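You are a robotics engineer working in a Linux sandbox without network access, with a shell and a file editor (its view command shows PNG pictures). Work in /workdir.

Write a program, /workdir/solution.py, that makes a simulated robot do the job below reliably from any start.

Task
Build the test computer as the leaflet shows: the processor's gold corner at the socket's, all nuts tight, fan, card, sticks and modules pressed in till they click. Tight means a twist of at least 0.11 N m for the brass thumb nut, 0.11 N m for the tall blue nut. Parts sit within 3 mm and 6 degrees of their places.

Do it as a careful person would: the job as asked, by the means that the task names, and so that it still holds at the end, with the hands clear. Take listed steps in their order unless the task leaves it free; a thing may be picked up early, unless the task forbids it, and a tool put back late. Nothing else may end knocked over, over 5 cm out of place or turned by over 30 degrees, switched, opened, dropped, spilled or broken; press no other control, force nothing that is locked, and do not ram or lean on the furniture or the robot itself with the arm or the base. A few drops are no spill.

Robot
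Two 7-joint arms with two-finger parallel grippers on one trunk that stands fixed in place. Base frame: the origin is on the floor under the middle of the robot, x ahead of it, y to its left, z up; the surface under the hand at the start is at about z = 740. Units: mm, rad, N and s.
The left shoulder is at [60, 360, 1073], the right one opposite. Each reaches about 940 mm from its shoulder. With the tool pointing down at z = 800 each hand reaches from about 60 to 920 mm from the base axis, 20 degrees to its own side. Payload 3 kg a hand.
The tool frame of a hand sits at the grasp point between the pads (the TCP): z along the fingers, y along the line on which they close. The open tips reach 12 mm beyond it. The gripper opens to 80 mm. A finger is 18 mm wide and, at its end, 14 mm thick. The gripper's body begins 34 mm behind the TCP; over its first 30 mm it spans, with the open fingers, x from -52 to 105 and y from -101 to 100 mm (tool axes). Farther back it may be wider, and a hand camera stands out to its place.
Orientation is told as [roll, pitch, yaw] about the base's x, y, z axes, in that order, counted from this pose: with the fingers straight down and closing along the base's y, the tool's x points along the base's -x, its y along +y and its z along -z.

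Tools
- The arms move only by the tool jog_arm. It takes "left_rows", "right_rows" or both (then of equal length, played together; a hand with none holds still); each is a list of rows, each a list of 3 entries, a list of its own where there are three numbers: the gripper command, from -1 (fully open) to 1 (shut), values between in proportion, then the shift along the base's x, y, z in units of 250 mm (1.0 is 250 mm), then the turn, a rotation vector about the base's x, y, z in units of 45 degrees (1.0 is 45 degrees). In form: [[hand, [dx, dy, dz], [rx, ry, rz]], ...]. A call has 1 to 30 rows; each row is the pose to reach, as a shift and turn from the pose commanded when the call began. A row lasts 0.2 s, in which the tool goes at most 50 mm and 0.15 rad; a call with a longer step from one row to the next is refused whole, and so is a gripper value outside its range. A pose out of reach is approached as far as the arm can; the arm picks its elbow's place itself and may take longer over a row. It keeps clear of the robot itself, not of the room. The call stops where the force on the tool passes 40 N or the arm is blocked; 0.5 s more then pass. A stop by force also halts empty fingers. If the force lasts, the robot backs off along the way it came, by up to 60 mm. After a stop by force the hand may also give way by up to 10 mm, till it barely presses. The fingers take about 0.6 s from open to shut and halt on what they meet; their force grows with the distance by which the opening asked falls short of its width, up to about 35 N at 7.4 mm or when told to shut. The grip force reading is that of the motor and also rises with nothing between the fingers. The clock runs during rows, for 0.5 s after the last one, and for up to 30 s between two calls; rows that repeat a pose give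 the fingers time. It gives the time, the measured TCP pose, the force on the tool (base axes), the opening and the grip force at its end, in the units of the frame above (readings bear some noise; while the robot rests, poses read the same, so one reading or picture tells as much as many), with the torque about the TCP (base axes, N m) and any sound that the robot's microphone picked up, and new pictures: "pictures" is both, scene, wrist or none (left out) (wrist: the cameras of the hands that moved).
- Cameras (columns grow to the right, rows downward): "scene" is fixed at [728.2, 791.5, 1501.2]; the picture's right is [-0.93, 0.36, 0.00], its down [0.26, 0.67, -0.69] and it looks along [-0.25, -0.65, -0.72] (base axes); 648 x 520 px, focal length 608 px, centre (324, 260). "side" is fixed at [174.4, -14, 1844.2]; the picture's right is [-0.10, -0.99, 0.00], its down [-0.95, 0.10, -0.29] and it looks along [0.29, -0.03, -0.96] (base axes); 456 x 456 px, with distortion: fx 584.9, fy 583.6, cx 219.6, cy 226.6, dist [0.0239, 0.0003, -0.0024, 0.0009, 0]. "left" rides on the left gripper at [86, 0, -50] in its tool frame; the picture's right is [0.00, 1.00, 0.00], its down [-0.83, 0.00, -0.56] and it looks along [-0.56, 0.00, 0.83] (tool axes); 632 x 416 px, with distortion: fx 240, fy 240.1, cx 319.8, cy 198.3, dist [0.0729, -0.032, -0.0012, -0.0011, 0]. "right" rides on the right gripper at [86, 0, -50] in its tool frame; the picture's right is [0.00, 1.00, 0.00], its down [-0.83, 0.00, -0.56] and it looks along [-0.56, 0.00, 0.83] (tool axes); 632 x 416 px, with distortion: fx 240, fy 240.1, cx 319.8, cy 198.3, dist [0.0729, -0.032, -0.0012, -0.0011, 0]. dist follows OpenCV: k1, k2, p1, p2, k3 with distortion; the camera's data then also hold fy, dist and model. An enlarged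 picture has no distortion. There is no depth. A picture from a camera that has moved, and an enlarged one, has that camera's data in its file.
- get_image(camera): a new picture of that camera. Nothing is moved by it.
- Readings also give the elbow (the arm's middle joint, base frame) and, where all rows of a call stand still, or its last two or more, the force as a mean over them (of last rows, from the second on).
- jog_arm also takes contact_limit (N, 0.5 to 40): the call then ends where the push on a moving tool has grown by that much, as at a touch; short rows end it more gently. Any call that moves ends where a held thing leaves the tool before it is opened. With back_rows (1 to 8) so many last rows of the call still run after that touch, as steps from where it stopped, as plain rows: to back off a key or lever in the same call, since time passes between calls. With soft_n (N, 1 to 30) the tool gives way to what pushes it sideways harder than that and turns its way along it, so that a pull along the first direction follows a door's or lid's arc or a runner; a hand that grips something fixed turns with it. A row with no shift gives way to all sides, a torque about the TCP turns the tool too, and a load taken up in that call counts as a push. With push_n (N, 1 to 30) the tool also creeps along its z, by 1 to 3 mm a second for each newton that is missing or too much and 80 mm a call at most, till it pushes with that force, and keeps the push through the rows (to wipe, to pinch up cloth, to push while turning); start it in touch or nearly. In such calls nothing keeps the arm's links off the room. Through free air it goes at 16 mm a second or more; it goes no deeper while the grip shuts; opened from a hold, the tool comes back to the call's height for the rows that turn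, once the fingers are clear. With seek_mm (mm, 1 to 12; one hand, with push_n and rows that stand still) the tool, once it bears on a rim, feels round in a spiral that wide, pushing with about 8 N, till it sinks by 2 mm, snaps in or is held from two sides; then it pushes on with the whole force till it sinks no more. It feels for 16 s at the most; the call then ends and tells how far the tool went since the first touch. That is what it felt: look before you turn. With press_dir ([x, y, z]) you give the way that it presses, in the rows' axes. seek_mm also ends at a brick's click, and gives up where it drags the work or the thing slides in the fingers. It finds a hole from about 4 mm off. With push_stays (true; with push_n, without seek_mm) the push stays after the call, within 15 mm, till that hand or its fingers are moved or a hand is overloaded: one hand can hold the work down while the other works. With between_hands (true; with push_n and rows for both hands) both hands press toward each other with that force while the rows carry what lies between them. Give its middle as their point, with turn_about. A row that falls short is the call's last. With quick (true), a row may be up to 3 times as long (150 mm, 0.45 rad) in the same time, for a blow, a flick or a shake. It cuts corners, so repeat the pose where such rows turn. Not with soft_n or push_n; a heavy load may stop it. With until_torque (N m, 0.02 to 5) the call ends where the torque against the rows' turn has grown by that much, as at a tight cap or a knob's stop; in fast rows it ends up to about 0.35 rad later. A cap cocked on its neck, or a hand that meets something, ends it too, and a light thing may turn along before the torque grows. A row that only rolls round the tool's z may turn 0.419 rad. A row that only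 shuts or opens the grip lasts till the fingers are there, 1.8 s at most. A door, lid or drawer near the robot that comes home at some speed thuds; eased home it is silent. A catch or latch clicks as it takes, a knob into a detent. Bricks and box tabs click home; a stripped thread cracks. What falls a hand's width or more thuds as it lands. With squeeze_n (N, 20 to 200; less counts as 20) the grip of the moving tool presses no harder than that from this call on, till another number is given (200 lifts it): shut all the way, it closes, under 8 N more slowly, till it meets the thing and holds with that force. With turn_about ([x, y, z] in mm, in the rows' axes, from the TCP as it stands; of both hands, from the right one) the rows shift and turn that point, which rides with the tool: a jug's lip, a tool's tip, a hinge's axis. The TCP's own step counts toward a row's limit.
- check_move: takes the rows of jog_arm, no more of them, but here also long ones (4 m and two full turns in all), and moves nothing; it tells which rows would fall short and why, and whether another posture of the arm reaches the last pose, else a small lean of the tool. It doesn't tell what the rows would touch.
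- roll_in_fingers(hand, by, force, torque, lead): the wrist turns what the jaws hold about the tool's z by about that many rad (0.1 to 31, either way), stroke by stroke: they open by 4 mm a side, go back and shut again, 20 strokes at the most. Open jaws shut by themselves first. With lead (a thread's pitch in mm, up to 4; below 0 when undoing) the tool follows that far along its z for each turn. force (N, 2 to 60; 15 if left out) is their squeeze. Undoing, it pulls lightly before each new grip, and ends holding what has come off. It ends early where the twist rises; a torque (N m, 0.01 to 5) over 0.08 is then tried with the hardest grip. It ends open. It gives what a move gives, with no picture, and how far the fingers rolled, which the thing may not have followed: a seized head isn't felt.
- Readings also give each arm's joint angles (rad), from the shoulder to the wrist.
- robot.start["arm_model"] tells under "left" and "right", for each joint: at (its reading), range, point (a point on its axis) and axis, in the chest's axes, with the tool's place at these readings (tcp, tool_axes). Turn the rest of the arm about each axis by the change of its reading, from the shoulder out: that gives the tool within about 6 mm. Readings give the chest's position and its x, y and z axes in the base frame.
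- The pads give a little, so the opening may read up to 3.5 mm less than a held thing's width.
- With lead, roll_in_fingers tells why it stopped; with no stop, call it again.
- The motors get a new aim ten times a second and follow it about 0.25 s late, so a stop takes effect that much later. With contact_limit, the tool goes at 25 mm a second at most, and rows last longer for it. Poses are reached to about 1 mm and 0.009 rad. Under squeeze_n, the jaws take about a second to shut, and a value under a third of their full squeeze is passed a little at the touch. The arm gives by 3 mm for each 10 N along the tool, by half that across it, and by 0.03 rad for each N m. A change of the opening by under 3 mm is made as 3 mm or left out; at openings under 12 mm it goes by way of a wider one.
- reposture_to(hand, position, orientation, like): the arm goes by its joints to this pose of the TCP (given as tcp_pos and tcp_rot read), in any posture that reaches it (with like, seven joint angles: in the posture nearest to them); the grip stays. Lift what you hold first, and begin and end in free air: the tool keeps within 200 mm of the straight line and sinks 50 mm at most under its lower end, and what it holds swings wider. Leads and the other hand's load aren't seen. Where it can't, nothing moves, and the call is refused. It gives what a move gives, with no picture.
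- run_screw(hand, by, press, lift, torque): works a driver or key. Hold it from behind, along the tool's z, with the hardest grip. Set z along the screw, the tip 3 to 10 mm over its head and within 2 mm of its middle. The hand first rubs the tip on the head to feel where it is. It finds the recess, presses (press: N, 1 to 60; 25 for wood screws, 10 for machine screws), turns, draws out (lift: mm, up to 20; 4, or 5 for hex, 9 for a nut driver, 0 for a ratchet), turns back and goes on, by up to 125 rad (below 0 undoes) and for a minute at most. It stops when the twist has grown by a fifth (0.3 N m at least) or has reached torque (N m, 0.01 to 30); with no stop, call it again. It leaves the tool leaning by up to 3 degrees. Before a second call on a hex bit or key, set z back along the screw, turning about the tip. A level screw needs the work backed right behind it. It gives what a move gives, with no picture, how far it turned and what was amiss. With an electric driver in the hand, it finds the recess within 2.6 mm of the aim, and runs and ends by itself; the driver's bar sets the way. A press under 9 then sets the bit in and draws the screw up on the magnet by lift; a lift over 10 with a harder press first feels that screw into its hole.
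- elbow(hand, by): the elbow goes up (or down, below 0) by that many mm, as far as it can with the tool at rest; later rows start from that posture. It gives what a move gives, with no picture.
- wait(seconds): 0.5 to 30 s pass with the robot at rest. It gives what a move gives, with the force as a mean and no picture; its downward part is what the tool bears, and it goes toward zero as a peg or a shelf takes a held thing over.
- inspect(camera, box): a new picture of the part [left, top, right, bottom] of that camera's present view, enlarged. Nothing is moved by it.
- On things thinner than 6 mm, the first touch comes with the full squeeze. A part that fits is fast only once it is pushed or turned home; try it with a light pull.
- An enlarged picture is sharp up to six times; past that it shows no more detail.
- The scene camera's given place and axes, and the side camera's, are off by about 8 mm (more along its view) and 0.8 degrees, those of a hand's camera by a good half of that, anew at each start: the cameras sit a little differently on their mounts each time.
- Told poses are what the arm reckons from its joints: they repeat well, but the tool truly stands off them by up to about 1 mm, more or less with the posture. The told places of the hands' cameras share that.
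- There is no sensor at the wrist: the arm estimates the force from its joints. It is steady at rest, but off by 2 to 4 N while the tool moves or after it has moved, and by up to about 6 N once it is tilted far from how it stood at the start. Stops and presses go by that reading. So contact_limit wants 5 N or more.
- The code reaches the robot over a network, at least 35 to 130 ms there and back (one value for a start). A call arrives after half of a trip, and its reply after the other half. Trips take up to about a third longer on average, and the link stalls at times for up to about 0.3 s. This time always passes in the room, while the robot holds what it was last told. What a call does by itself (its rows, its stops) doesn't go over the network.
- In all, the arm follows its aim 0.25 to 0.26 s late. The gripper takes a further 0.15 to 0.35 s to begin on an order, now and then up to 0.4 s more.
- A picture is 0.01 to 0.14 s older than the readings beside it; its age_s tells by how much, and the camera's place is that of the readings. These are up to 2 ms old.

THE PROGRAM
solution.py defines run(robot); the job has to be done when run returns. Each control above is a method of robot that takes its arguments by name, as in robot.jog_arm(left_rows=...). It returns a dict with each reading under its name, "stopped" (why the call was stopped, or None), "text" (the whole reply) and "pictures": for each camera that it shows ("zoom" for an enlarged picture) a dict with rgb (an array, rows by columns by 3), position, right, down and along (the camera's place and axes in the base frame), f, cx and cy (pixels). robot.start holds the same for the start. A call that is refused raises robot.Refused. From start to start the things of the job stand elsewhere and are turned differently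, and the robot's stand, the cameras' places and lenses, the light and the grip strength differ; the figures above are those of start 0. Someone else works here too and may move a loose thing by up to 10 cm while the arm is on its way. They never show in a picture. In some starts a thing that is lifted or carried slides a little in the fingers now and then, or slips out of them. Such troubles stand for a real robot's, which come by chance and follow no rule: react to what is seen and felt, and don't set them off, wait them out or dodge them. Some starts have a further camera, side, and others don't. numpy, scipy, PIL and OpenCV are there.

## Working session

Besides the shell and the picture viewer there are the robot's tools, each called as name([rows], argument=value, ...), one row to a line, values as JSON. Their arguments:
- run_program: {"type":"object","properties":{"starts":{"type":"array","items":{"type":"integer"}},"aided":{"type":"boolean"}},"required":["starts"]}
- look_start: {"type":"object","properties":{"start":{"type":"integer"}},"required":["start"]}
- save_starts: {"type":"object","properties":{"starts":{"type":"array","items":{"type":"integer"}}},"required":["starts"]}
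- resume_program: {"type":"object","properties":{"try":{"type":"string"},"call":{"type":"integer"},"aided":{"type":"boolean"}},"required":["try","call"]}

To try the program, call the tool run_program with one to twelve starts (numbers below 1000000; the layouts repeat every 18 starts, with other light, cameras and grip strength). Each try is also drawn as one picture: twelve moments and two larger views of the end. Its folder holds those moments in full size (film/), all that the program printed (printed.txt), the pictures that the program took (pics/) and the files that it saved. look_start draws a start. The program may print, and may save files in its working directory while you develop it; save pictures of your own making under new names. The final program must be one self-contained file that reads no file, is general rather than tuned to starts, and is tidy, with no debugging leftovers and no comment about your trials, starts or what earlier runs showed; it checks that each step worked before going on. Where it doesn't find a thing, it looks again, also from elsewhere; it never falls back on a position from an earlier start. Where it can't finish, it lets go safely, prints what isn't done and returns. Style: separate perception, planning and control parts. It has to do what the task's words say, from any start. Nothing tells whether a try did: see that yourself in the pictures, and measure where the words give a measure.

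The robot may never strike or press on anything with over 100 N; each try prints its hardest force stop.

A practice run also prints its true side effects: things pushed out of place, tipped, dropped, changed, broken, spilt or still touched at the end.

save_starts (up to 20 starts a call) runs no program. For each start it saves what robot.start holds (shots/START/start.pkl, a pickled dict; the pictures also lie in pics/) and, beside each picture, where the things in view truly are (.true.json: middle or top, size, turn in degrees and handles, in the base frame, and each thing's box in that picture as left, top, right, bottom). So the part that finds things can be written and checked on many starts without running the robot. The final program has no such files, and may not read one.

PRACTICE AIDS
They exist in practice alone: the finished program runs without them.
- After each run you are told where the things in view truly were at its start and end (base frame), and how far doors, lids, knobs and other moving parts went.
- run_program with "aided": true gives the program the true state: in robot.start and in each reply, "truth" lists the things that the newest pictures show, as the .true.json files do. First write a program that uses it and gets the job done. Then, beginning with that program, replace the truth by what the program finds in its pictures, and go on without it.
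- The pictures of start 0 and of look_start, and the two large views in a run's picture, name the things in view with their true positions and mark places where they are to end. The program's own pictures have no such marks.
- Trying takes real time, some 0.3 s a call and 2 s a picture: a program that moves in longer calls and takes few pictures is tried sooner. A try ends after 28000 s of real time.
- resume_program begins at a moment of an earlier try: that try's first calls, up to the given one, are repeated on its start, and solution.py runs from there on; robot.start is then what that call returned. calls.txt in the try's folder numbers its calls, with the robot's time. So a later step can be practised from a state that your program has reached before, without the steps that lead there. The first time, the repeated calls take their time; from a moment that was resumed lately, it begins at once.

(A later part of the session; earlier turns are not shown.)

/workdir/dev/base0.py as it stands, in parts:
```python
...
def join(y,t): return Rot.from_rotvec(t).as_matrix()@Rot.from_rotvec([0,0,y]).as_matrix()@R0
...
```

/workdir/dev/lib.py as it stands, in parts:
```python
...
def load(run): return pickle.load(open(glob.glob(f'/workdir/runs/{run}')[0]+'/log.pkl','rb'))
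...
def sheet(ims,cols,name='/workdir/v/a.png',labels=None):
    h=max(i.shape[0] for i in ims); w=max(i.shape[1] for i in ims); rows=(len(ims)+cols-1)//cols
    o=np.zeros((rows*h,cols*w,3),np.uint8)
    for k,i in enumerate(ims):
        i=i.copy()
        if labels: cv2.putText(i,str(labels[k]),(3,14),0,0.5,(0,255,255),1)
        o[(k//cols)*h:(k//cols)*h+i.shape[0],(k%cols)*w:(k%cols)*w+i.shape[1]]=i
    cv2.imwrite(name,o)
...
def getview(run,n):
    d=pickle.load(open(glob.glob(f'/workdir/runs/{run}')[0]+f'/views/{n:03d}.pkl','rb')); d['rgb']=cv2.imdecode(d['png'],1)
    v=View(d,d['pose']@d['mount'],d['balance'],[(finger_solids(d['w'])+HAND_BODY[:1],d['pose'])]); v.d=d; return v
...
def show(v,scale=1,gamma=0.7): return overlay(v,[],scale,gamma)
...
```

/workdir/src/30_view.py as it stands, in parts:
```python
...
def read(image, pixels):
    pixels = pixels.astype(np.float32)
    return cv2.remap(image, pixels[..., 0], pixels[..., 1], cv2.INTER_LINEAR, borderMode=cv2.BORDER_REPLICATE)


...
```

```bash
cd /workdir && cat dev/hook.py dev/x0.py dev/e7.py dev/e8.py dev/lib.py
```

```text
# ---- development hooks (not part of the final program) ----
import pickle as _pk, os as _os, time as _time
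np.set_printoptions(precision=2,suppress=True,linewidth=200)
_LOG=open('log.txt','a',buffering=1); _N=[0,0]; _os.makedirs('views',exist_ok=True)
def dbg(*a): print(' '.join(' '.join(map(str,(f'[{_N[1]}]',*a))).split()),file=_LOG)
def six(T): return np.r_[T[:3,3],Rotation.from_matrix(T[:3,:3]).as_rotvec(degrees=True)]
_call=Link.call; _S=['left']
def _logged(self,control,**kw):
    _N[1]+=1
    r=_call(self,control,**kw)
    if control!='inspect':
        side=kw.get('hand') or ('left' if 'left_rows' in kw else 'right' if 'right_rows' in kw else _S[0]); _S[0]=side
        o={k:v for k,v in kw.items() if not k.endswith('rows') and k not in('pictures','hand')}
        rows=kw.get(side+'_rows')
        extra=[l for l in r['text'].split('\n') if l.strip() and 'joints allow' not in l and not l.startswith(('time_s','left_','right_','chest','truth'))]
        if side+'_tcp_pos' in r:
            x=' | '.join(extra)
            for u,w in(('the force on the tool changed by as much as was asked','TOUCH'),("; the commanded pose now lies on the row's line, as far along as the tool got",''),('; the commanded pose is now the measured one',''),(' (left hand)',''),(' (right hand)',''),('stopped in ',''),('tool went since the first touch','went'),('it sank and bears again, or is held from two sides','SANK/HELD')): x=x.replace(u,w)
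            f=lambda v,n=1:' '.join(f'{t:.{n}f}' for t in v)
            print(f'[{_N[1]}]',side[0],'' if rows else control,f'{len(rows)}r g{40*(1-rows[-1][0]):.0f}' if rows else '',' '.join(f'{k[:7]}={v}' for k,v in o.items()),'>',f(r[side+'_tcp_pos']),'|',f(np.degrees(r[side+'_tcp_rot'])),'| F',f(r[side+'_ft_force'],0),'T',f(r[side+'_wrist_torque'],2),'w',r[side+'_grip_width'],round(r[side+'_grip_force']),x[:400],file=_LOG)
    return r
Link.call=_logged
_snap=Hand.snap; TAG=['']
def _kept(self,points=None):
    p=_snap(self,points); _N[0]+=1
    d={k:p[k] for k in('f','cx','cy','position','right','down','along')}
    d.update(png=cv2.imencode('.png',p['rgb'])[1],cam=self.side,pose=self.pose,mount=self.mount,balance=self.balance,w=self.width,tag=TAG[0],call=_N[1],truth=self.link.readings.get('truth'))
    _pk.dump(d,open(f'views/{_N[0]:03d}.pkl','wb')); dbg('view',_N[0],self.side,TAG[0])
    return p
Hand.snap=_kept
def cam_at(h,P,dist,T):
    cam=placed(T,(0,0,0))@h.mount
    return placed(T,np.array(P)-dist*cam[:3,2]-cam[:3,3])
def fine(h,kind,guess,doubt,tag,load=None,pad=8):
    TAG[0]=tag
    v=h.view(carry(guess,kind.middle+(kind.corners-kind.middle)*(1+pad/kind.radius)),load)
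    T,s=fit_shape([(v,kind.solids)],guess,doubt); dbg('fit',tag,six(T),'d',six(inverse(guess)@T),round(s,2)); return T
def inhand(h,kind,G,doubt=(3,.5,3,1,4,1)):
    TAG[0]='inhand'; W=h.pose@G
    v=h.view(carry(W,kind.middle+(kind.corners-kind.middle)*(1+8/kind.radius)))
    C=h.pose; S=[Solid.__new__(Solid) for s in kind.solids]
    T,s=fit_shape([(v,kind.solids)],W,doubt); G2=inverse(h.pose)@T
    dbg('inhand',kind.name,G[:3,3],'->',G2[:3,3],'rot',turn_between(G,G2),round(s,2)); return G2
def setup(robot,cal=True):
    if 'arm_model' not in robot.start:
        s0=_pk.load(open('/workdir/shots/0/start.pkl','rb')); robot.start={**s0,**robot.start,'pictures':s0['pictures']}
    link=Link(robot); L,R=Hand(link,'left'),Hand(link,'right')
    if cal:
        R.go(tool_pose((560,-300,960),0,15)); R.calibrate(); R.go(tool_pose((450,-330,1050)))
        L.go(tool_pose((600,300,960),0,15)); L.calibrate()
        _pk.dump([(h.mount,h.balance) for h in(L,R)],open('/workdir/dev/cal0.pkl','wb'))
    else:
        for h,c in zip((L,R),_pk.load(open('/workdir/dev/cal0.pkl','rb'))): h.mount,h.balance=c
    return link,L,R
def pick(h,kind,guess,yaw,grip=0,doubt=(3,3,0,0,0,3),over=14,lift=60):
    g=kind.grips[grip]; rel=tool_pose(g[1],g[0]+yaw)
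    h.opening=min(80,g[2]+over)
    h.go(placed(h.aim,(*h.position[:2],max(h.position[2],900))),placed(guess@rel,(*(guess@rel)[:2,3],900)),shift(z=65)@guess@rel)
    T=fine(h,kind,guess,doubt,kind.name)
    h.go(shift(z=12)@T@rel); h.go(T@rel,step=5,contact_limit=10)
    h.set_fingers(0); G=inverse(h.pose)@T
    inhand(h,kind,G)
    h.go(shift(z=lift)@h.aim); return G
def run(robot):
    link,L,R=setup(robot)
    L.go(cam_at(L,(625,30,768),230,tool_pose((0,0,0),0,22)))
    F=fine(L,FRAME,shift(625,30.5,740),(3,3,2,0,0,2),'frame')
    for k,(p,off) in enumerate((((519,255),(0,0)),((687,189),(1.0,0)),((483,198),(0,2.0)))):
        G=pick(L,SPACER,shift(*p,740),0,doubt=(3,3,0,0,0,0))
        stud=F@shift(*CORNER_STUDS[k],RAIL_TOP)
        T=tool_pose(stud[:3,3]+(0,0,14))
        L.go(placed(T,(*T[:2,3],870)),shift(z=50)@T)
        G=inhand(L,SPACER,G,(3,.5,3,0,4,0))
        TAG[0]='stud'; v=L.view(carry(stud,[(-15,-20,0),(15,20,30)]),(SPACER.solids,G))
        F2,s=fit_shape([(v,FRAME.solids)],F,(1.5,1.5,1.5,0,0,0)); dbg('stud',(F2-F)[:3,3],s)
        T=shift(*(F2-F)[:3,3])@shift(*off,0)@T
        L.go(shift(z=29)@T)
        r=L.go(shift(z=1)@T,step=4,contact_limit=6)
        if r['stopped']:
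            L.jog([L.aim]*2,push_n=8,seek_mm=4)
            L.go(placed(L.aim,(*L.position[:2],T[2,3]+1)),step=4,contact_limit=6)
        L.set_fingers(30); L.go(shift(z=60)@L.aim)
        fine(L,SPACER,stud,(2,2,4,0,0,0),'placed')
    L.go(tool_pose((560,300,1000)))
    L.go(cam_at(L,(594,414,760),250,tool_pose((0,0,0),40,15)))
    B=fine(L,BOARD,shift(594,414,753.5)@turn(-2.5,6.7,129.8),(3,3,3,2,2,2),'board')
    rel=tool_pose((74.5,-10,25),-90); L.opening=45
    L.go(shift(z=70)@B@rel); L.go(B@shift(z=20)@rel); L.go(B@rel,step=5,contact_limit=10); link.call('wait',seconds=1)
    L.set_fingers(0); G=inverse(L.pose)@B; G=inhand(L,BOARD,G,(2,2,2,2,2,2))
    L.go(shift(z=60)@L.aim,step=10); link.call('wait',seconds=1); G=inhand(L,BOARD,G,(2,2,2,5,5,2))
    L.go(shift(600,400,860)@inverse(G)); link.call('wait',seconds=1); G=inhand(L,BOARD,G,(2,2,2,5,5,2))
    L.go(shift(630,310,770)@inverse(G)); G=inhand(L,BOARD,G,(2,2,2,5,5,2))
    L.go(shift(630,310,752)@inverse(G),step=3,contact_limit=6); L.set_fingers(45); L.go(shift(z=120)@L.aim)
def run(robot):
    link,L,R=setup(robot,False)
    L.go(tool_pose((540,400,1000),0,15)); v=L.view()
    n,lab,st,cen=cv2.connectedComponentsWithStats((v.tint('orange')>.5).astype('u1'))
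    P=[v.on_level(c,748) for c,s in zip(cen[1:],st[1:]) if s[4]>40]; P=[p for p in P if 200<p[1]<580]; dbg(P)
    F=shift(625,30.3,740)
    G=pick(L,SPACER,shift(*P[0][:2],740),0,doubt=(3,3,0,0,0,0))
    T=tool_pose((F@shift(*CORNER_STUDS[3],RAIL_TOP))[:3,3]+(0,0,14.5))
    L.go(placed(T,(*T[:2,3],870)),shift(z=29)@T); L.go(T,step=4,contact_limit=6); L.set_fingers(30); L.go(shift(z=80)@L.aim)
    L.go(tool_pose((640,70,940),-90,15))
    F=fine(L,FRAME,F,(2,2,2,.3,.3,1),'frame')
    B=shift(630,309.5,756); rel=tool_pose((74.5,-10,26),-90); L.opening=45
    L.go(shift(z=110)@B@rel); B=fine(L,BOARD,B,(3,3,3,2,2,2),'board')
    L.go(B@shift(z=20)@rel); L.go(B@rel,step=5,contact_limit=10)
    L.set_fingers(0); G=inverse(L.pose)@B
    goal=F@shift(z=42)
    L.go(shift(z=70)@L.aim,shift(z=30)@goal@inverse(G),step=20); G=inhand(L,BOARD,G,(2,2,2,2,2,2))
    L.go(shift(z=14)@goal@inverse(G)); dbg('err',six(inverse(goal)@L.pose@G)); L.view()
    r=L.go(shift(z=-1)@goal@inverse(G),step=2,contact_limit=6); dbg('err',six(inverse(goal)@L.pose@G))
    if (L.pose@G)[2,3]>goal[2,3]+2:
        L.jog([L.aim]*2,push_n=8,seek_mm=3); dbg('err',six(inverse(goal)@L.pose@G))
    L.set_fingers(45); L.go(shift(z=90)@L.aim)
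    B=fine(L,BOARD,goal,(2,2,4,2,2,1),'board on')
    for k,p in((3,(499,10)),(2,(458,104))):
        G=pick(L,BRASS_NUT,shift(*p,740),0,doubt=(3,3,0,0,0,0))
        T=tool_pose(carry(B,(*CORNER_STUDS[k],BOARD_TOP+15)))
        L.go(placed(T,(*T[:2,3],870)),shift(z=14)@T); L.go(T,step=2,contact_limit=6)
        L.jog([L.aim]*2,push_n=5)
        if k==3:
            for i in range(3): link.call('roll_in_fingers',hand='left',by=6.3,lead=0.8,force=20,torque=0.2); L.aim=L.pose; L.opening=L.width
        else:
            for i in range(6):
                L.opening=0
                L.go(L.aim@turn(z=90),push_n=4,until_torque=0.2); L.set_fingers(27); L.go(L.aim@turn(z=-90)); L.set_fingers(0)
        L.set_fingers(32); L.go(shift(z=60)@L.aim)
        fine(L,BRASS_NUT,B@shift(*CORNER_STUDS[k],BOARD_TOP+2),(2,2,6,0,0,0),'nut')
import glob,pickle,sys,time
for _f in sorted(glob.glob('/workdir/src/*.py')): exec(compile(open(_f).read(),_f,'exec'))
np.set_printoptions(precision=2,suppress=True,linewidth=200)
def load(run): return pickle.load(open(glob.glob(f'/workdir/runs/{run}')[0]+'/log.pkl','rb'))
def told(p):
    M=np.array([p['right'],p['down'],p['along']]).T; u,s,v=np.linalg.svd(M); T=np.eye(4); T[:3,:3]=u@v; T[:3,3]=p['position']; return T
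def tcp(p):
    T=np.eye(4); T[:3,:3]=p['R']; T[:3,3]=p['tcp']; return T
NOM=np.eye(4); NOM[:3,:3]=np.array([[0,1,0],[-np.cos(np.radians(34)),0,-np.sin(np.radians(34))],[-np.sin(np.radians(34)),0,np.cos(np.radians(34))]]).T; NOM[:3,3]=86,0,-50
def six(T): return np.r_[T[:3,3],Rotation.from_matrix(T[:3,:3]).as_rotvec(degrees=True)]
def overlay(view,items,scale=1,gamma=0.7,crop=None):
    im=(255*(np.clip(view.rgb,0,255)/255)**gamma).astype(np.uint8)[...,::-1].copy()
    im=cv2.resize(im,None,fx=scale,fy=scale,interpolation=cv2.INTER_CUBIC)
    for solids,pose in items:
        P,N,t,o=edge_points(solids,pose,view,900)
        for q,k in zip(view.project(carry(pose,P)),t):
            q=(q+0.5)*scale-0.5
            im[int(round(q[1])),int(round(q[0]))]=(0,0,255) if k else (255,0,255)
            if scale>1.4: cv2.circle(im,(int(q[0]*16),int(q[1]*16)),10,(0,0,255) if k else (255,0,255),-1,cv2.LINE_AA,4)
    if crop: im=im[int(crop[1]*scale):int(crop[3]*scale),int(crop[0]*scale):int(crop[2]*scale)]
    return im
def sheet(ims,cols,name='/workdir/v/a.png',labels=None):
    h=max(i.shape[0] for i in ims); w=max(i.shape[1] for i in ims); rows=(len(ims)+cols-1)//cols
    o=np.zeros((rows*h,cols*w,3),np.uint8)
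    for k,i in enumerate(ims):
        i=i.copy()
        if labels: cv2.putText(i,str(labels[k]),(3,14),0,0.5,(0,255,255),1)
        o[(k//cols)*h:(k//cols)*h+i.shape[0],(k%cols)*w:(k%cols)*w+i.shape[1]]=i
    cv2.imwrite(name,o)
def ray(view,uv):
    f=(np.array(uv,float)-view.centre)/view.focal
    return view.camera[:3,:3]@np.r_[f,1]
def onplane(view,uv,axis,val,pose=np.eye(4)):
    B=inverse(pose); e=carry(B,view.eye); r=B[:3,:3]@ray(view,uv)
    return e+r*(val-e[axis])/r[axis]
def measure(make,par,sets,free,its=5,reach=(1.5,1.0,0.7,0.5,0.5,0.5,0.5,0.5),prior=1.0,verbose=True):
    """make(par,extra)->solids; sets: list of dict(views=[(view,extra)],pose,doubt). Joint fit of dimensions and poses."""
    par=dict(par); p0=dict(par); nf=len(free)
    for it in range(its):
        H=np.eye(nf)*prior; b=np.array([p0[k]-par[k] for k in free],float)*prior; keep=[]; errs=[]; cache={}
        for S in sets:
            basis=np.diag(np.array(S['doubt'],float))[np.array(S['doubt'])>0]
            Js,Ks,es,ws=[],[],[],[]
            for v,x in S['views']:
                if x not in cache: cache[x]=(make(par,x),[make({**par,k:par[k]+0.01},x) for k in free])
                sol,alts=cache[x]
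                ev=Evidence(sol,S['pose'],v,reach[it]*3,700)
                if len(ev.points)<5: continue
                e,s=ev.nearest(S['pose'],max(reach[it]*ev.scale*0.6,0.8))
                K=np.zeros((len(e),nf))
                for o in set(ev.owner):
                    m=ev.owner==o; P=ev.points[m]; a=sol[o].starts; d=sol[o].ends-a
                    t=np.clip(np.einsum('pek,ek->pe',P[:,None]-a,d)/np.maximum((d*d).sum(1),1e-9),0,1)
                    i=np.linalg.norm(a+t[...,None]*d-P[:,None],axis=2).argmin(1); t=t[np.arange(len(P)),i]
                    for k,alt in enumerate(alts):
                        Q=alt[o].starts[i]+(alt[o].ends-alt[o].starts)[i]*t[:,None]
                        K[m,k]=np.sum((v.project(carry(S['pose'],Q))-ev.pixels[m])*ev.normals[m],1)/0.01
                Js.append(ev.rates(S['pose'],basis) if len(basis) else np.zeros((len(e),0))); Ks.append(K); es.append(e)
                ws.append(s/(1+(e/max(reach[it]*ev.scale*0.5,0.8))**2)**2)
                errs.append(e[s>0.4])
            J,K,e,w=np.vstack(Js),np.vstack(Ks),np.concatenate(es),np.concatenate(ws)
            A=np.linalg.inv(J.T@(J*w[:,None])+np.eye(len(basis))*1.0); B=J.T@(K*w[:,None]); c=J.T@(w*e)
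            H+=K.T@(K*w[:,None])-B.T@A@B; b+=K.T@(w*e)-B.T@A@c; keep.append((S,basis,A,B,c))
        d=np.linalg.solve(H,b) if nf else np.zeros(0)
        for k,x in zip(free,d): par[k]+=x
        for S,basis,A,B,c in keep:
            if len(basis): S['pose']=nudged(S['pose'],(A@(c-B@d))@basis)
    sd=np.sqrt(np.diag(np.linalg.inv(H))) if nf else []
    if verbose: print('rms',round(1.48*np.median(abs(np.concatenate(errs))),2),' '.join(f'{k}={par[k]:.2f}'+('?' if s>0.3 else '') for k,s in zip(free,sd)))
    return par
def ba_mount(t,r):
    T=NOM@turn(*r); T[:3,3]+=t; return T
BA={4:((4.68,4.73,-4.21),(0.44,-0.68,0.06)),22:((-8.24,-1.07,1.8),(0.24,-0.48,0.27)),9:((-1.23,4.23,0.98),(-0.58,-0.48,0.42))}
def getview(run,n):
    d=pickle.load(open(glob.glob(f'/workdir/runs/{run}')[0]+f'/views/{n:03d}.pkl','rb')); d['rgb']=cv2.imdecode(d['png'],1)
    v=View(d,d['pose']@d['mount'],d['balance'],[(finger_solids(d['w'])+HAND_BODY[:1],d['pose'])]); v.d=d; return v
def allviews(run,tag=None):
    n=len(glob.glob(glob.glob(f'/workdir/runs/{run}')[0]+'/views/*.pkl')); V=[getview(run,i+1) for i in range(n)]
    return [v for v in V if tag is None or v.d['tag']==tag]
def show(v,scale=1,gamma=0.7): return overlay(v,[],scale,gamma)
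def tri(pairs):
    A=np.zeros((3,3));b=np.zeros(3)
    for v,uv in pairs:
        r=unit(ray(v,uv)); M=np.eye(3)-np.outer(r,r); A+=M; b+=M@v.eye
    return np.linalg.solve(A,b)
def ortho(v,pose,xs,ys,z,S,gamma=0.6,grid=10):
    X,Y=np.meshgrid(np.arange(xs[1],xs[0],-1/S),np.arange(ys[1],ys[0],-1/S),indexing='ij')
    im=read(v.rgb,v.project(carry(pose,np.stack([X,Y,np.full_like(X,z)],-1))))
    im=(255*(np.clip(im,0,255)/255)**gamma).astype('u1')[...,::-1].copy()
    if grid:
        for x in range(int(np.ceil(xs[0]/grid))*grid,int(xs[1])+1,grid):
            r=int(round((xs[1]-x)*S)); cv2.line(im,(0,r),(8,r),(0,0,255)); cv2.putText(im,str(x),(9,r+4),0,0.35,(0,0,255))
            for y in range(int(np.ceil(ys[0]/grid))*grid,int(ys[1])+1,grid): cv2.circle(im,(int(round((ys[1]-y)*S)),r),1,(0,0,255),-1)
        for y in range(int(np.ceil(ys[0]/grid))*grid,int(ys[1])+1,grid):
            c=int(round((ys[1]-y)*S)); cv2.putText(im,str(y),(c-10,12),0,0.35,(0,0,255))
    return im
def old005(i):
    p=load('005_start0')[i]; m=MOUNT0[p['cam']]; v=View(p,tcp(p)@m,(.98,.98,1.045),[(finger_solids(80)+HAND_BODY[:1],tcp(p))]); return v
MOUNT0={'left':getview('010*',7).d['mount'],'right':getview('010*',24).d['mount']}
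```

View /workdir/v/leaf0.png

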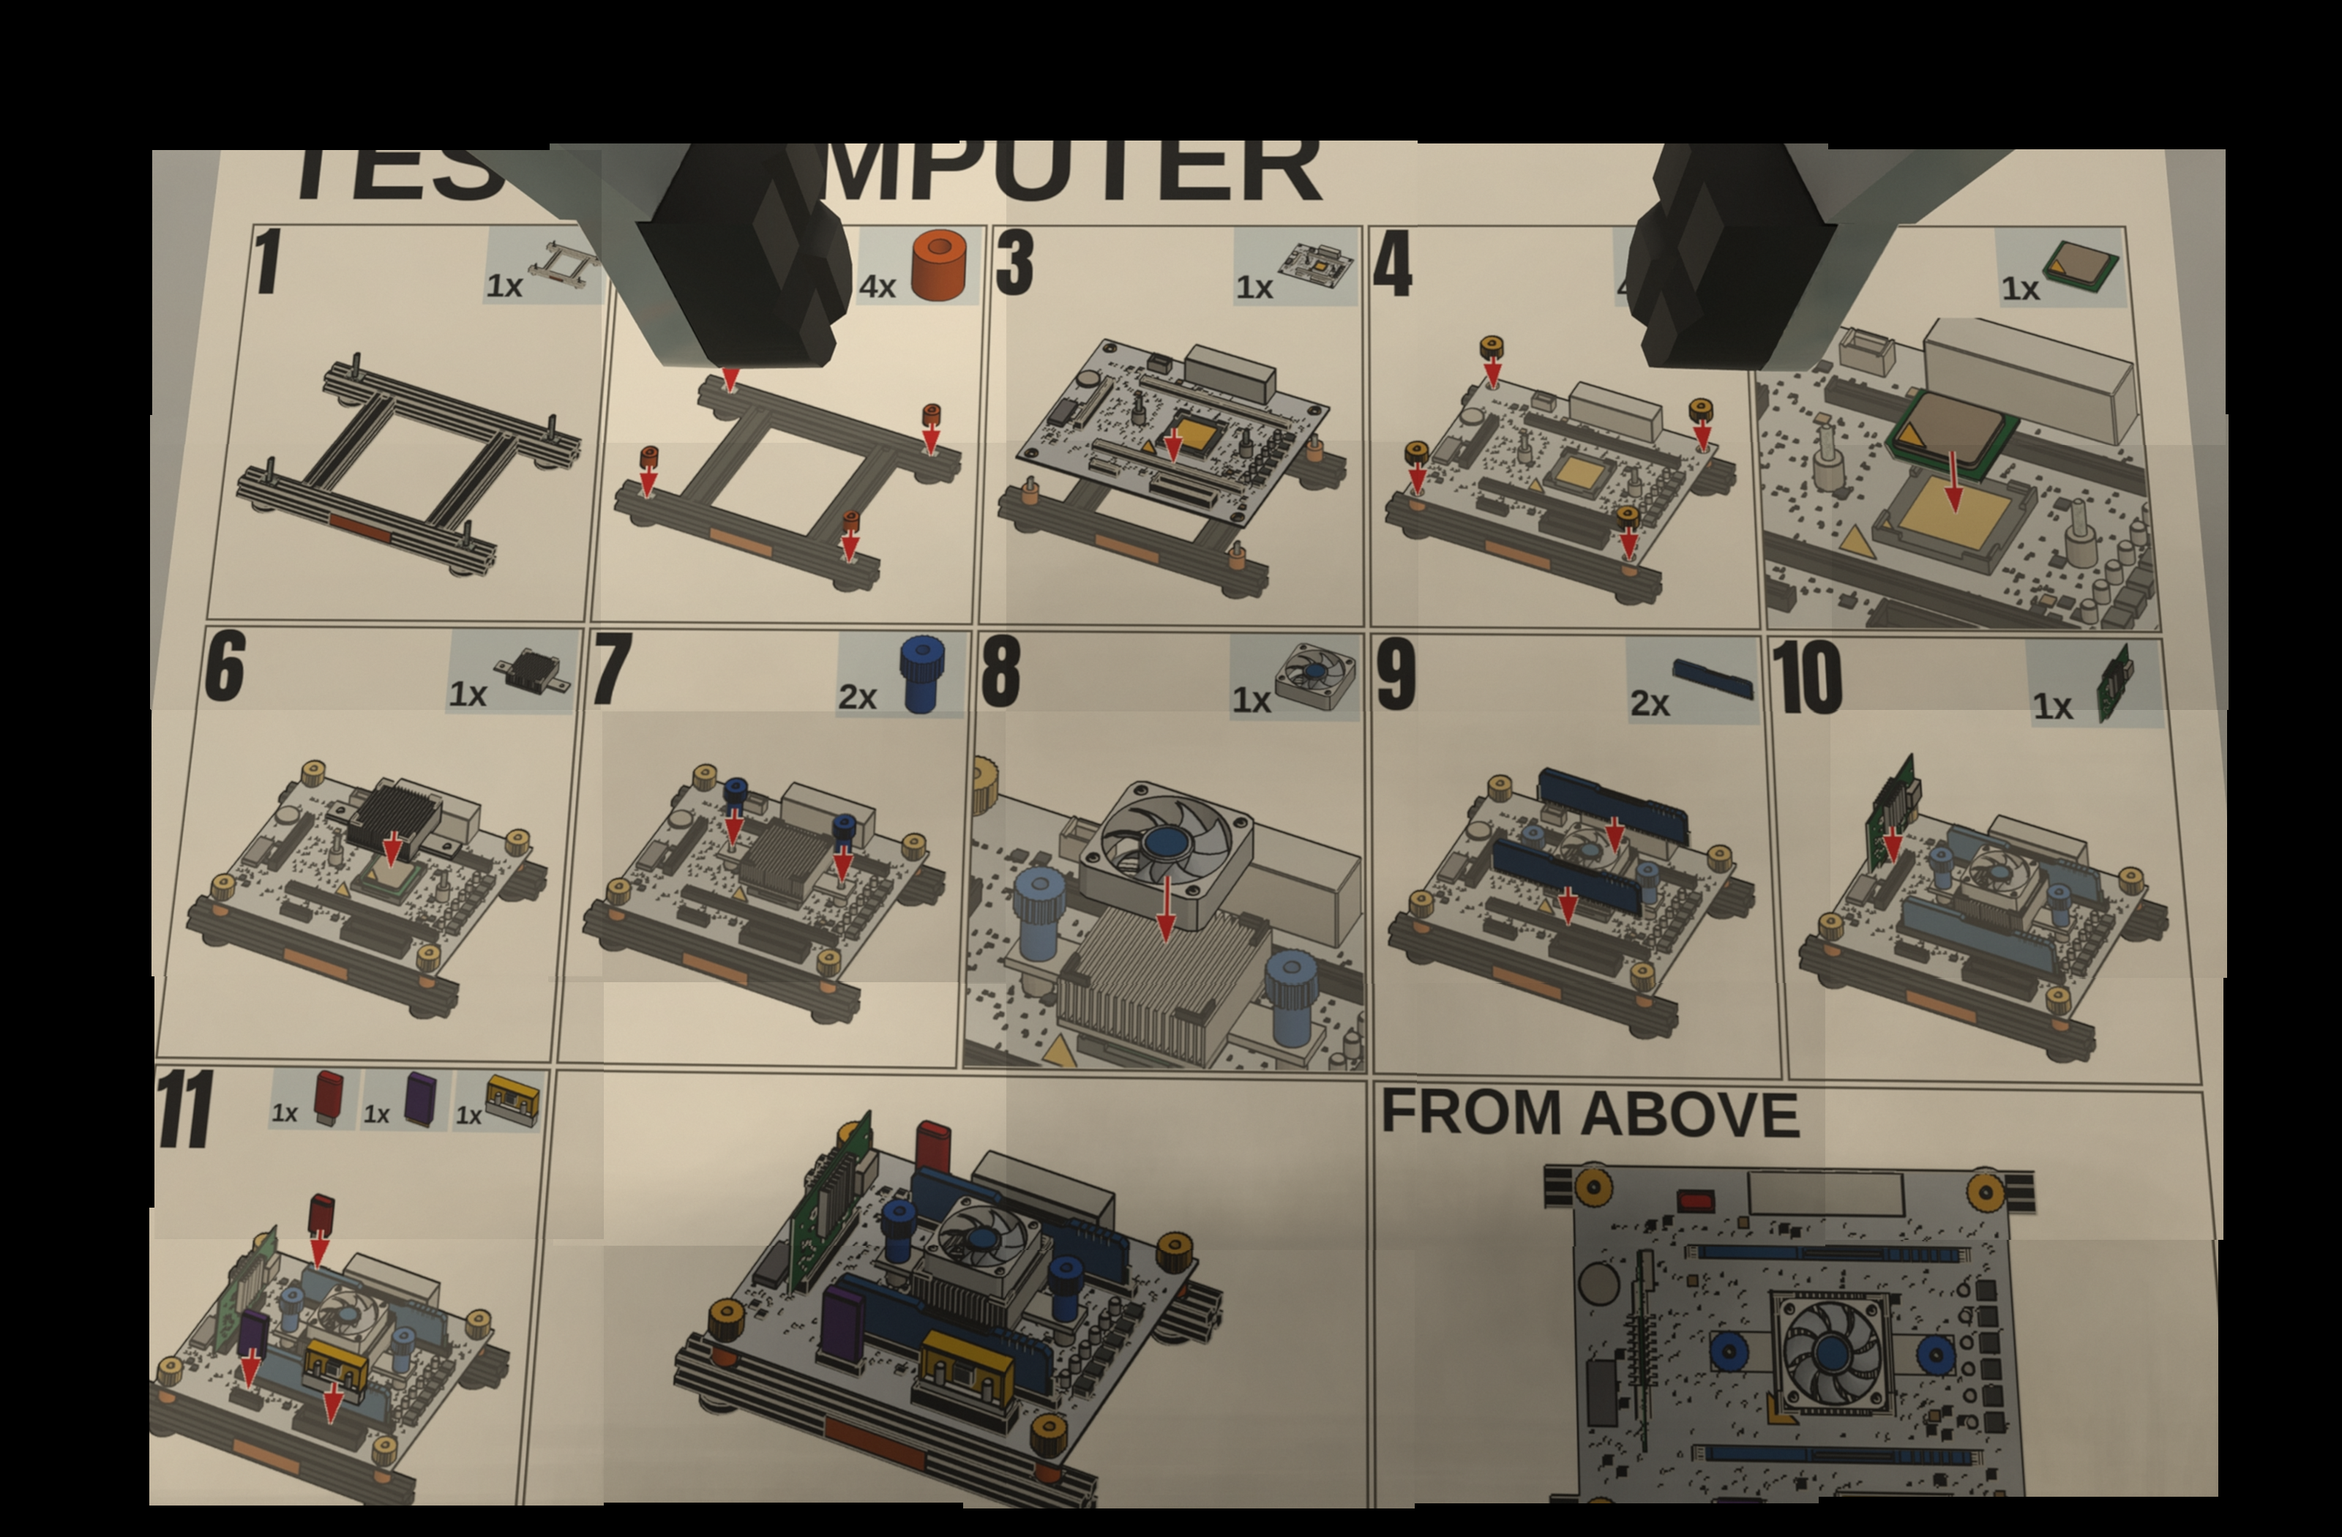

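View /workdir/start0/pics/000_scene.png

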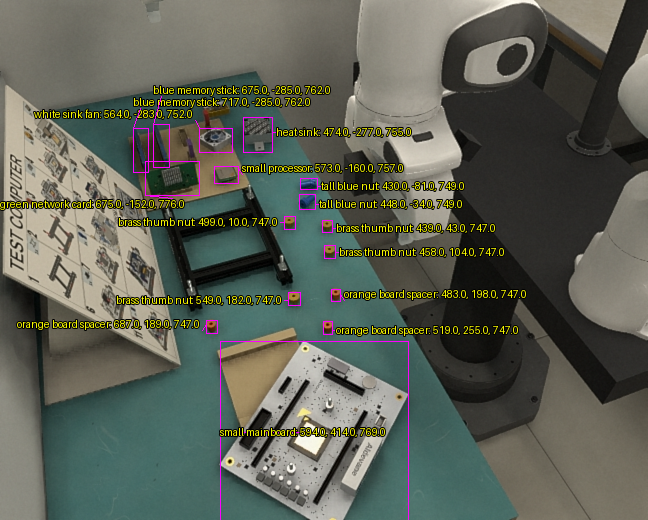

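```bash
cd /workdir && cat runs/012_start0/log.txt; ls runs/012_start0 runs/012_start0/views runs/011_start0; python3 -c "
exec(open('/workdir/dev/lib.py').read())
v=getview('012*',1); print(v.rgb.shape); sheet([show(v,0.8)],1)"
```

```text
[3] l  13r g80  > 539.3 400.2 999.9 | -0.1 15.0 0.1 | F 0 2 -2 T -0.15 0.08 -0.05 w 79.9 0 
[4] view 1 left
[4] []
runs/011_start0:
calls.txt
film
film.png
log.txt
pics
printed.txt
solution.py
views

runs/012_start0:
calls.txt
film
film.png
log.txt
pics
printed.txt
solution.py
views

runs/012_start0/views:
001.pkl
(415, 632, 3)
```

View /workdir/v/a.png

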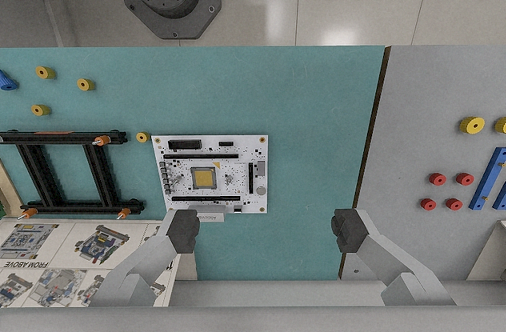

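```bash
cd /workdir && ls runs/011_start0/film; cat runs/011_start0/printed.txt | head; tail -22 runs/011_start0/log.txt; python3 -c "
exec(open('/workdir/dev/lib.py').read())
fs=sorted(glob.glob('runs/011_start0/film/*.png'))
ims=[cv2.imread(f) for f in fs]; print([i.shape for i in ims])
sheet([ims[k] for k in (-4,-3,-2,-1)],2)"
```

```text
00_0s.png
01_12s.png
02_18s.png
03_30s.png
04_41s.png
05_47s.png
06_60s.png
07_65s.png
08_78s.png
09_91s.png
10_97s.png
11_103s.png
[71] fit board [593.28 413.36 753.74  -2.53   6.66 129.91] d [-0.04  0.98  0.17 -0.04  0.01  0.11] 0.91
[72] . 81.7 jog_arm l (3, 45.0, [-29.3, 67.3, -75.9])  -> [552.4, 479.4, 843.0] [-4.   4.  39.6] F [-0.3, 1.2, -1.8] T [-0.21, 0.11, -0.02] w 45.1 0.1 
[73] . 82.7 jog_arm l (2, 45.0, [0.3, 1.9, -50.2])  -> [553.1, 480.9, 792.7] [-3.9  4.  39.7] F [-0.3, -0.6, -1.2] T [0.01, 0.07, -0.02] w 45.1 0.0 
[74] . 84.2 jog_arm l (5, 45.0, [-0.1, -2.0, -19.9]) {'contact_limit': 10} -> [554.1, 478.7, 772.1] [-3.9  3.9 40.2] F [0.8, 0.6, -0.7] T [-0.18, 0.15, 0.03] w 45.1 0.1 
[75] . 85.8 wait l  {'seconds': 1} -> [553.4, 478.6, 772.9] [-3.9  4.  40.2] F [0.8, 0.1, -0.8] T [-0.13, 0.18, -0.01] w 45.1 0.0 
[76] . 87.3 jog_arm l (3, 0.0, [0.0, 0.0, 0.0])  -> [553.4, 478.6, 772.9] [-3.9  4.  40.2] F [0.7, 0.1, -0.2] T [-0.25, 0.11, -0.02] w 20.9 35.0 
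[77] view 24 left inhand
[77] inhand mainboard [ 10.32 -74.04  25.02] -> [ 10.32 -74.46  24.86] rot [-0.06  0.07 -0.02] 0.81
[78] . 89.2 jog_arm l (6, 0.0, [0.0, 0.0, 60.0])  -> [553.3, 479.0, 832.5] [-3.9  4.1 40.1] F [-0.9, 2.0, -5.6] T [-0.08, 0.11, 0.03] w 20.9 35.6 
[79] . 90.7 wait l  {'seconds': 1} -> [553.3, 479.1, 832.3] [-3.9  4.1 40.1] F [-1.1, 2.1, -5.5] T [-0.07, 0.08, 0.05] w 20.9 35.3 
[80] view 25 left inhand
[80] inhand mainboard [ 10.32 -74.46  24.86] -> [ 10.24 -74.48  24.92] rot [-0.02 -0.02 -0.05] 0.8
[81] . 95.3 jog_arm l (19, 0.0, [121.1, -88.8, 52.5])  -> [674.5, 390.8, 885.0] [  0.2  -0.2 -89.7] F [-1.7, 1.7, -5.0] T [-0.21, -0.27, -0.08] w 20.9 34.8 
[82] . 96.9 wait l  {'seconds': 1} -> [674.7, 390.5, 885.4] [  0.1  -0.2 -89.7] F [-1.7, 1.6, -5.3] T [-0.18, -0.28, -0.1] w 20.9 35.2 
[83] view 26 left inhand
[83] inhand mainboard [ 10.24 -74.48  24.92] -> [ 10.17 -74.48  24.96] rot [-0.02 -0.03 -0.06] 0.77
[84] . 98.3 jog_arm l (4, 0.0, [30.0, -90.2, -90.0])  -> [704.3, 299.6, 795.2] [  0.2  -0.1 -89.7] F [-0.4, 0.6, -3.5] T [-0.08, -0.23, -0.04] w 20.9 35.0 
[85] view 27 left inhand
[85] inhand mainboard [ 10.17 -74.48  24.96] -> [ 10.15 -74.48  24.96] rot [-0.05  0.01  0.  ] 0.81
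[86] . 100.7 jog_arm l (7, 0.0, [0.1, 0.1, -18.1]) {'contact_limit': 6} -> [705.4, 299.6, 781.2] [  0.    0.  -89.7] F [-0.6, 0.7, -3.9] T [-0.04, -0.23, 0.01] w 20.9 34.5 stopped in row 7 (left hand): the force on the tool changed by as much as was asked; the commanded pose now lies on the row's line, as far along as the tool got
[87] . 102.2 jog_arm l (3, 45.0, [0.0, 0.0, 0.0])  -> [704.6, 299.9, 781.3] [  0.    0.  -89.7] F [-0.3, 0.8, -0.7] T [-0.04, -0.02, 0.09] w 44.9 0.1 
[88] . 103.3 jog_arm l (3, 45.0, [0.0, 0.0, 120.0])  -> [704.5, 299.9, 901.4] [  0.    0.  -89.7] F [0.3, 1.2, -2.7] T [-0.14, 0.19, 0.01] w 44.9 0.1 
[(400, 640, 3), (400, 640, 3), (400, 640, 3), (400, 640, 3), (400, 640, 3), (400, 640, 3), (400, 640, 3), (400, 640, 3), (400, 640, 3), (400, 640, 3), (400, 640, 3), (400, 640, 3)]
```

View /workdir/v/a.png

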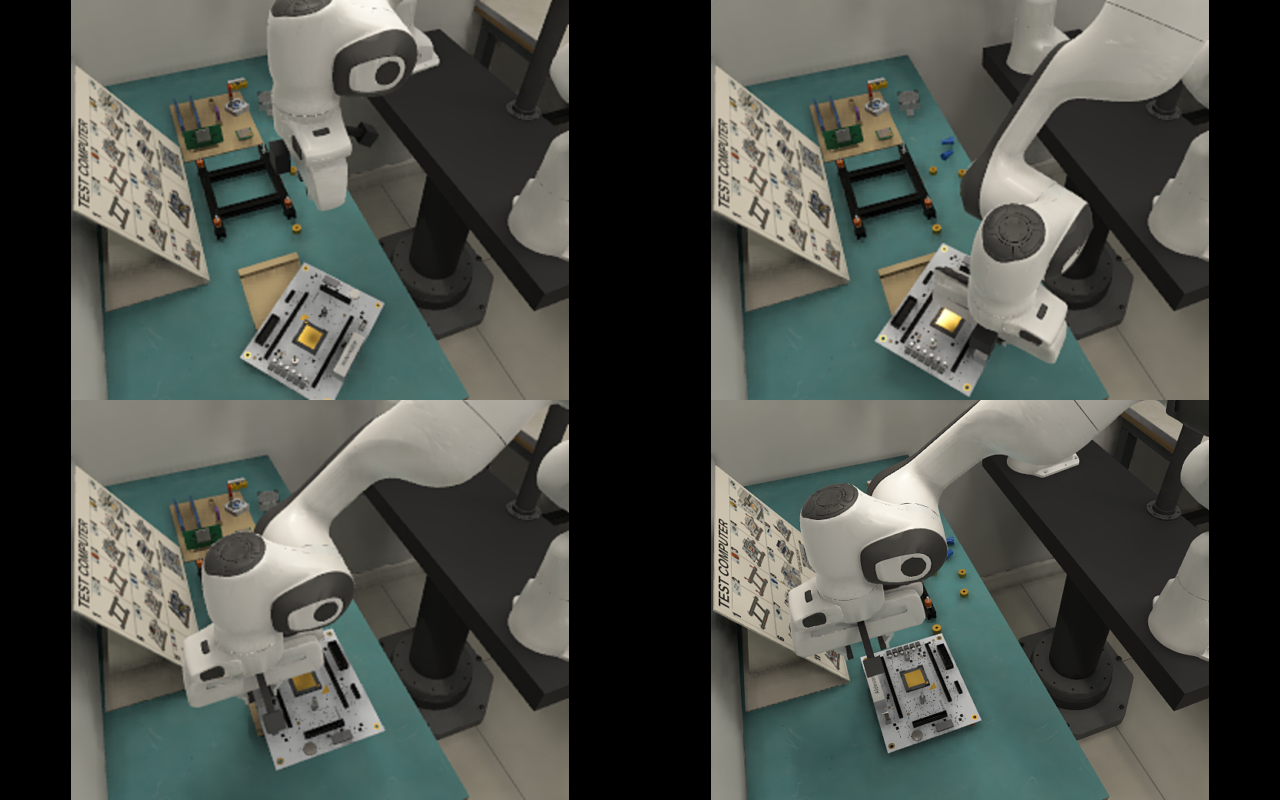

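```bash
cd /workdir && tail -4 runs/012_start0/calls.txt; sed -n 76,90p runs/011_start0/calls.txt; python3 - <<'E'
exec(open('/workdir/dev/lib.py').read())
import json
for s in range(18):
    th={}
    for f in glob.glob(f'shots/{s}/pics/*.true.json'):
        j=json.load(open(f)); j=j if isinstance(j,list) else j.get('things',j)
        for t in j: th[(t['name'],tuple(np.round(t.get('middle',t.get('top'))).tolist()))]=t
    st=[k[1] for k in th if 'stick' in k[0]]
    if s==0: print(list(th.values())[0])
    c=[k[1] for k in th if 'card' in k[0]]
    if not c: print(s,'nocard'); continue
    tr=np.array(c[0][:2])-(40.5,92.3)
    f=lambda n:[tuple((np.array(k[1][:2])-tr).round().astype(int).tolist()) for k in th if n in k[0]]
    print(s,tr.round(),'B',f('mainboard'),'S',f('spacer'),'N',f('brass'),'b',f('blue nut'),'H',f('heat'),'F',f('fan'),'P',f('proc'))
E
```

```text
89 103.4 s get_image
90 103.5 s get_image
91 106.6 s jog_arm
92 106.7 s inspect
76 87.3 s jog_arm
77 87.3 s inspect
78 89.2 s jog_arm
79 90.7 s wait
80 90.8 s inspect
81 95.3 s jog_arm
82 96.9 s wait
83 96.9 s inspect
84 98.3 s jog_arm
85 98.4 s inspect
86 100.7 s jog_arm
87 102.2 s jog_arm
88 103.3 s jog_armAttributeError: 'NoneType' object has no attribute 'rint'

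The above exception was the direct cause of the following exception:

Traceback (most recent call last):
  File "<stdin>", line 7, in <module>
TypeError: loop of ufunc does not support argument 0 of type NoneType which has no callable rint method
```

```bash
cd /workdir && head -c 500 shots/0/pics/000_scene.true.json; echo; ls shots/0/pics; cat dev/m1.py | head -30
```

```text
{"time_s": 0.0, "things": [{"name": "small mainboard", "centre": [594.0, 414.0, 769.0], "size": [212.0, 170.0, 31.0], "yaw": 40.0, "tilt": 6, "foot_top_z": [740.0, 797.0], "box": [220, 341, 408, 520]}, {"name": "orange board spacer", "centre": [519.0, 255.0, 747.0], "size": [14.0, 14.0, 14.0], "yaw": 14.0, "tilt": 0, "foot_top_z": [740.0, 754.0], "box": [323, 321, 332, 334]}, {"name": "orange board spacer", "centre": [687.0, 189.0, 747.0], "size": [14.0, 14.0, 14.0], "yaw": -91.0, "tilt": 0, "fo
000_left.json
000_left.png
000_left.true.json
000_right.json
000_right.png
000_right.true.json
000_scene.json
000_scene.png
000_scene.true.json
000_side.json
000_side.png
000_side.true.json
exec(open('/workdir/dev/lib.py').read())
V=allviews('010*'); ims=[]
def go(name,make,par,views,T,doubt,fixed=(),d2=(1,1,0,1,1,1),showi=1,reach=(3,2,1.5,1,.6,.4,.3,.3)):
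    T,s=fit_shape([(v,make(par,0)) for v in views],T,doubt)
    S=dict(views=[(v,0) for v in views],pose=T,doubt=d2)
    print(name,round(s,2),end=' ')
    par=measure(make,par,[S],[k for k in par if k not in fixed],its=len(reach),reach=reach,prior=3,verbose=False)
    Z=[dict(views=[(v,0)],pose=S['pose'],doubt=(.2,.2,0,0,0,0) if abs(S['pose'][2,2])>.9 else (0,.2,.2,0,0,0)) for v in views]
    par=measure(make,par,Z,[k for k in par if k not in fixed],its=4,reach=(.6,.4,.3,.3),prior=10)
    print('   ',six(S['pose']),[round(fit_shape([(v,make(par,0))],S['pose'],(1,1,0,0,0,0))[1],2) for v in views])
    ims.append(overlay(views[showi],[(make(par,0),S['pose'])],gamma=0.6)); return par,S['pose']
def cham(a,b,c): return [(-a+c,-b),(a-c,-b),(a,-b+c),(a,b-c),(a-c,b),(-a+c,b),(-a,b-c),(-a,-b+c)]
def cpu(p,x):
    a=p['a']/2;c=p['c']
    return [Solid([(-a,-a),(a,-a),(a,a),(-a+c,a),(-a,a-c)],0,p['t'],'green','outline'),Solid(cham(p['l']/2,p['l']/2,1.7),p['t'],p['h'],None,'outline'),Solid([(-p['g'],p['g']),(-p['g'],p['k']),(-p['k'],p['g'])],p['h'],p['h'],'gold')]
go('cpu',cpu,dict(a=40,c=6,t=1.6,l=33,h=5,g=14.5,k=2.5),V[23:27],shift(573,-160,754),(2,2,2,0,0,2),('t',),(1,1,1,1,1,1),2)
def card(p,x):
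    return [box((-46,p['x1']),(-.8,.8),(p['z0'],62),'green','outline'),box((p['sx0'],p['sx1']),(-p['sy'],p['sy']),(p['sz0'],p['sz1']),None,'all'),box((p['px0'],p['px1']),(-p['py'],-.8),(p['pz0'],p['pz1']),None,'all')]
go('card',card,dict(x1=46,z0=12,sx0=-17,sx1=17,sy=7,sz0=22,sz1=57,px0=26,px1=46,py=6,pz0=20,pz1=35),V[27:31],shift(675,-152,745),(3,3,3,4,0,2),(),(1,1,1,1,1,1),3)
def stick(p,x):
    a=p['a']/2;c=p['c'];h=p['h']
    return [Solid([(-a,p['z0']),(a,p['z0']),(a,h-c),(a-c,h),(-a+c,h),(-a,h-c)],-p['t']/2,p['t']/2,'blue','outline',ALONG_X),block(0,0,10,140,(0,9),None,'none')]
go('stick',stick,dict(a=133,c=3,h=34,z0=9,t=7),V[31:35],shift(674.5,-285.5,745),(1,1,0,0,2,1),('z0',),(1,1,0,1,1,1),2)
def pur(p,x): return [Solid(cham(p['t']/2,p['w']/2,0.6),8,p['h'],'purple','outline'),block(0,0,12,28,(0,12),None,'none')]
go('purple',pur,dict(t=8,w=22,h=46),V[35:39],shift(623,-240,745),(5,5,0,4,4,2),showi=2)
def red(p,x): return [Solid(cham(p['t']/2,p['w']/2,p['c']),p['z0'],p['h'],'red','outline')]
go('red',red,dict(t=9,w=18,h=43,z0=11,c=1.8),V[39:43],shift(566.4,-340.7,745),(1,1,0,1,1,1),showi=2)
def sink(p,x):
    S=[block(0,0,p['l'],p['w'],(0,p['h']),'grey','outline'),block(0,0,p['ew'],p['el'],(p['e0'],p['e1']),None,'all')]
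    for s in(-1,1):
```

```bash
cd /workdir && python3 - <<'E'
import json,glob,numpy as np
for s in range(18):
    th={}
    for f in glob.glob(f'shots/{s}/pics/*.true.json'):
        for t in json.load(open(f))['things']: th[(t['name'],tuple(t['centre']))]=t
    c=[k[1] for k in th if 'card' in k[0]]
    if not c: print(s,'nocard'); continue
    tr=np.array(c[0][:2])-(40.5,92.3)
    f=lambda n,z=False:' '.join(','.join(map(str,(np.array(k[1][:2])-tr).round().astype(int).tolist()))+(f"/{th[k]['yaw']:.0f}" if z else '')+(f"t{th[k]['tilt']}" if th[k]['tilt']>2 else '') for k in th if n in k[0])
    print(s,tr.round(),'B',f('mainboard',1),'|S',f('spacer'),'|N',f('brass'),'|b',f('blue nut'),'|H',f('heat',1),'|F',f('fan',1),'|Y',f('yellow',1))
E
```

```text
0 [ 634. -244.] B -40,658/40t6 |S -116,499 52,433 -152,442 |N -86,426 -196,287 -176,348 -136,254 |b -204,163t81 -186,210t81 |H -160,-33/-102 |F -70,-39/117 |Y 
1 [ 634. -294.] B -92,588/114t7 |S -64,454 -196,415 |N -188,565 -166,458 -170,314 -128,335 |b -168,230 -172,144t81 |H -86,-206/69 |F -62,-3/-81 |Y -12,-76/-90
2 nocard
3 [ 584. -294.] B -100,536/-10 |S 92,489 -32,659 -178,635 |N -142,402 -128,363 -176,354 -130,285 |b -136,238 -162,148t81 |H -168,11/-41 |F -64,-6/-90 |Y 
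4 nocard
5 nocard
6 nocard
7 [ 584. -344.] B -68,657/-110t6 |S -186,433 108,569 -38,440 |N -196,321 -192,368 -136,372 -168,258 |b -122,195t81 -180,188t81 |H -174,52/-85 |F -90,-23/77 |Y 
8 [ 734. -294.] B 4,592/93 |S -142,391 -194,645 -186,232 |N -168,521 -210,367 -152,173 -136,223 |b -196,163t81 -136,113t81 |H -160,22/89 |F -70,-16/-88 |Y 
9 [ 634. -344.] B -54,639/-154 |S -176,459 -110,520 -100,470 |N -154,383 -164,259 -108,427 -140,318 |b -174,215t81 -160,128t81 |H -166,-12/79 |F -64,18/-93 |Y 
10 nocard
11 [ 584. -244.] B -48,609/129 |S 128,572 -144,481 |N -104,455 -184,292 -130,329 -196,242 |b -138,275 -194,195t81 |H -112,-177/8 |F -92,6/-109 |Y -4,-130/-10t101
12 [ 684. -294.] B -66,615/77t11 |S -20,699 -202,601 -148,456 |N -186,433 -78,446 -180,298 -178,357 |b -128,264t81 -154,137t81 |H -176,-66/-79 |F -62,-2/-95 |Y 
13 nocard
14 nocard
15 [ 684. -294.] B -148,596/-101t6 |S -132,507 68,451 20,424 |N -126,254 -54,430 -192,351 -174,295 |b -130,323 -186,218t81 |H -174,-55/92 |F -80,-16/51 |Y 
16 nocard
17 nocard
```

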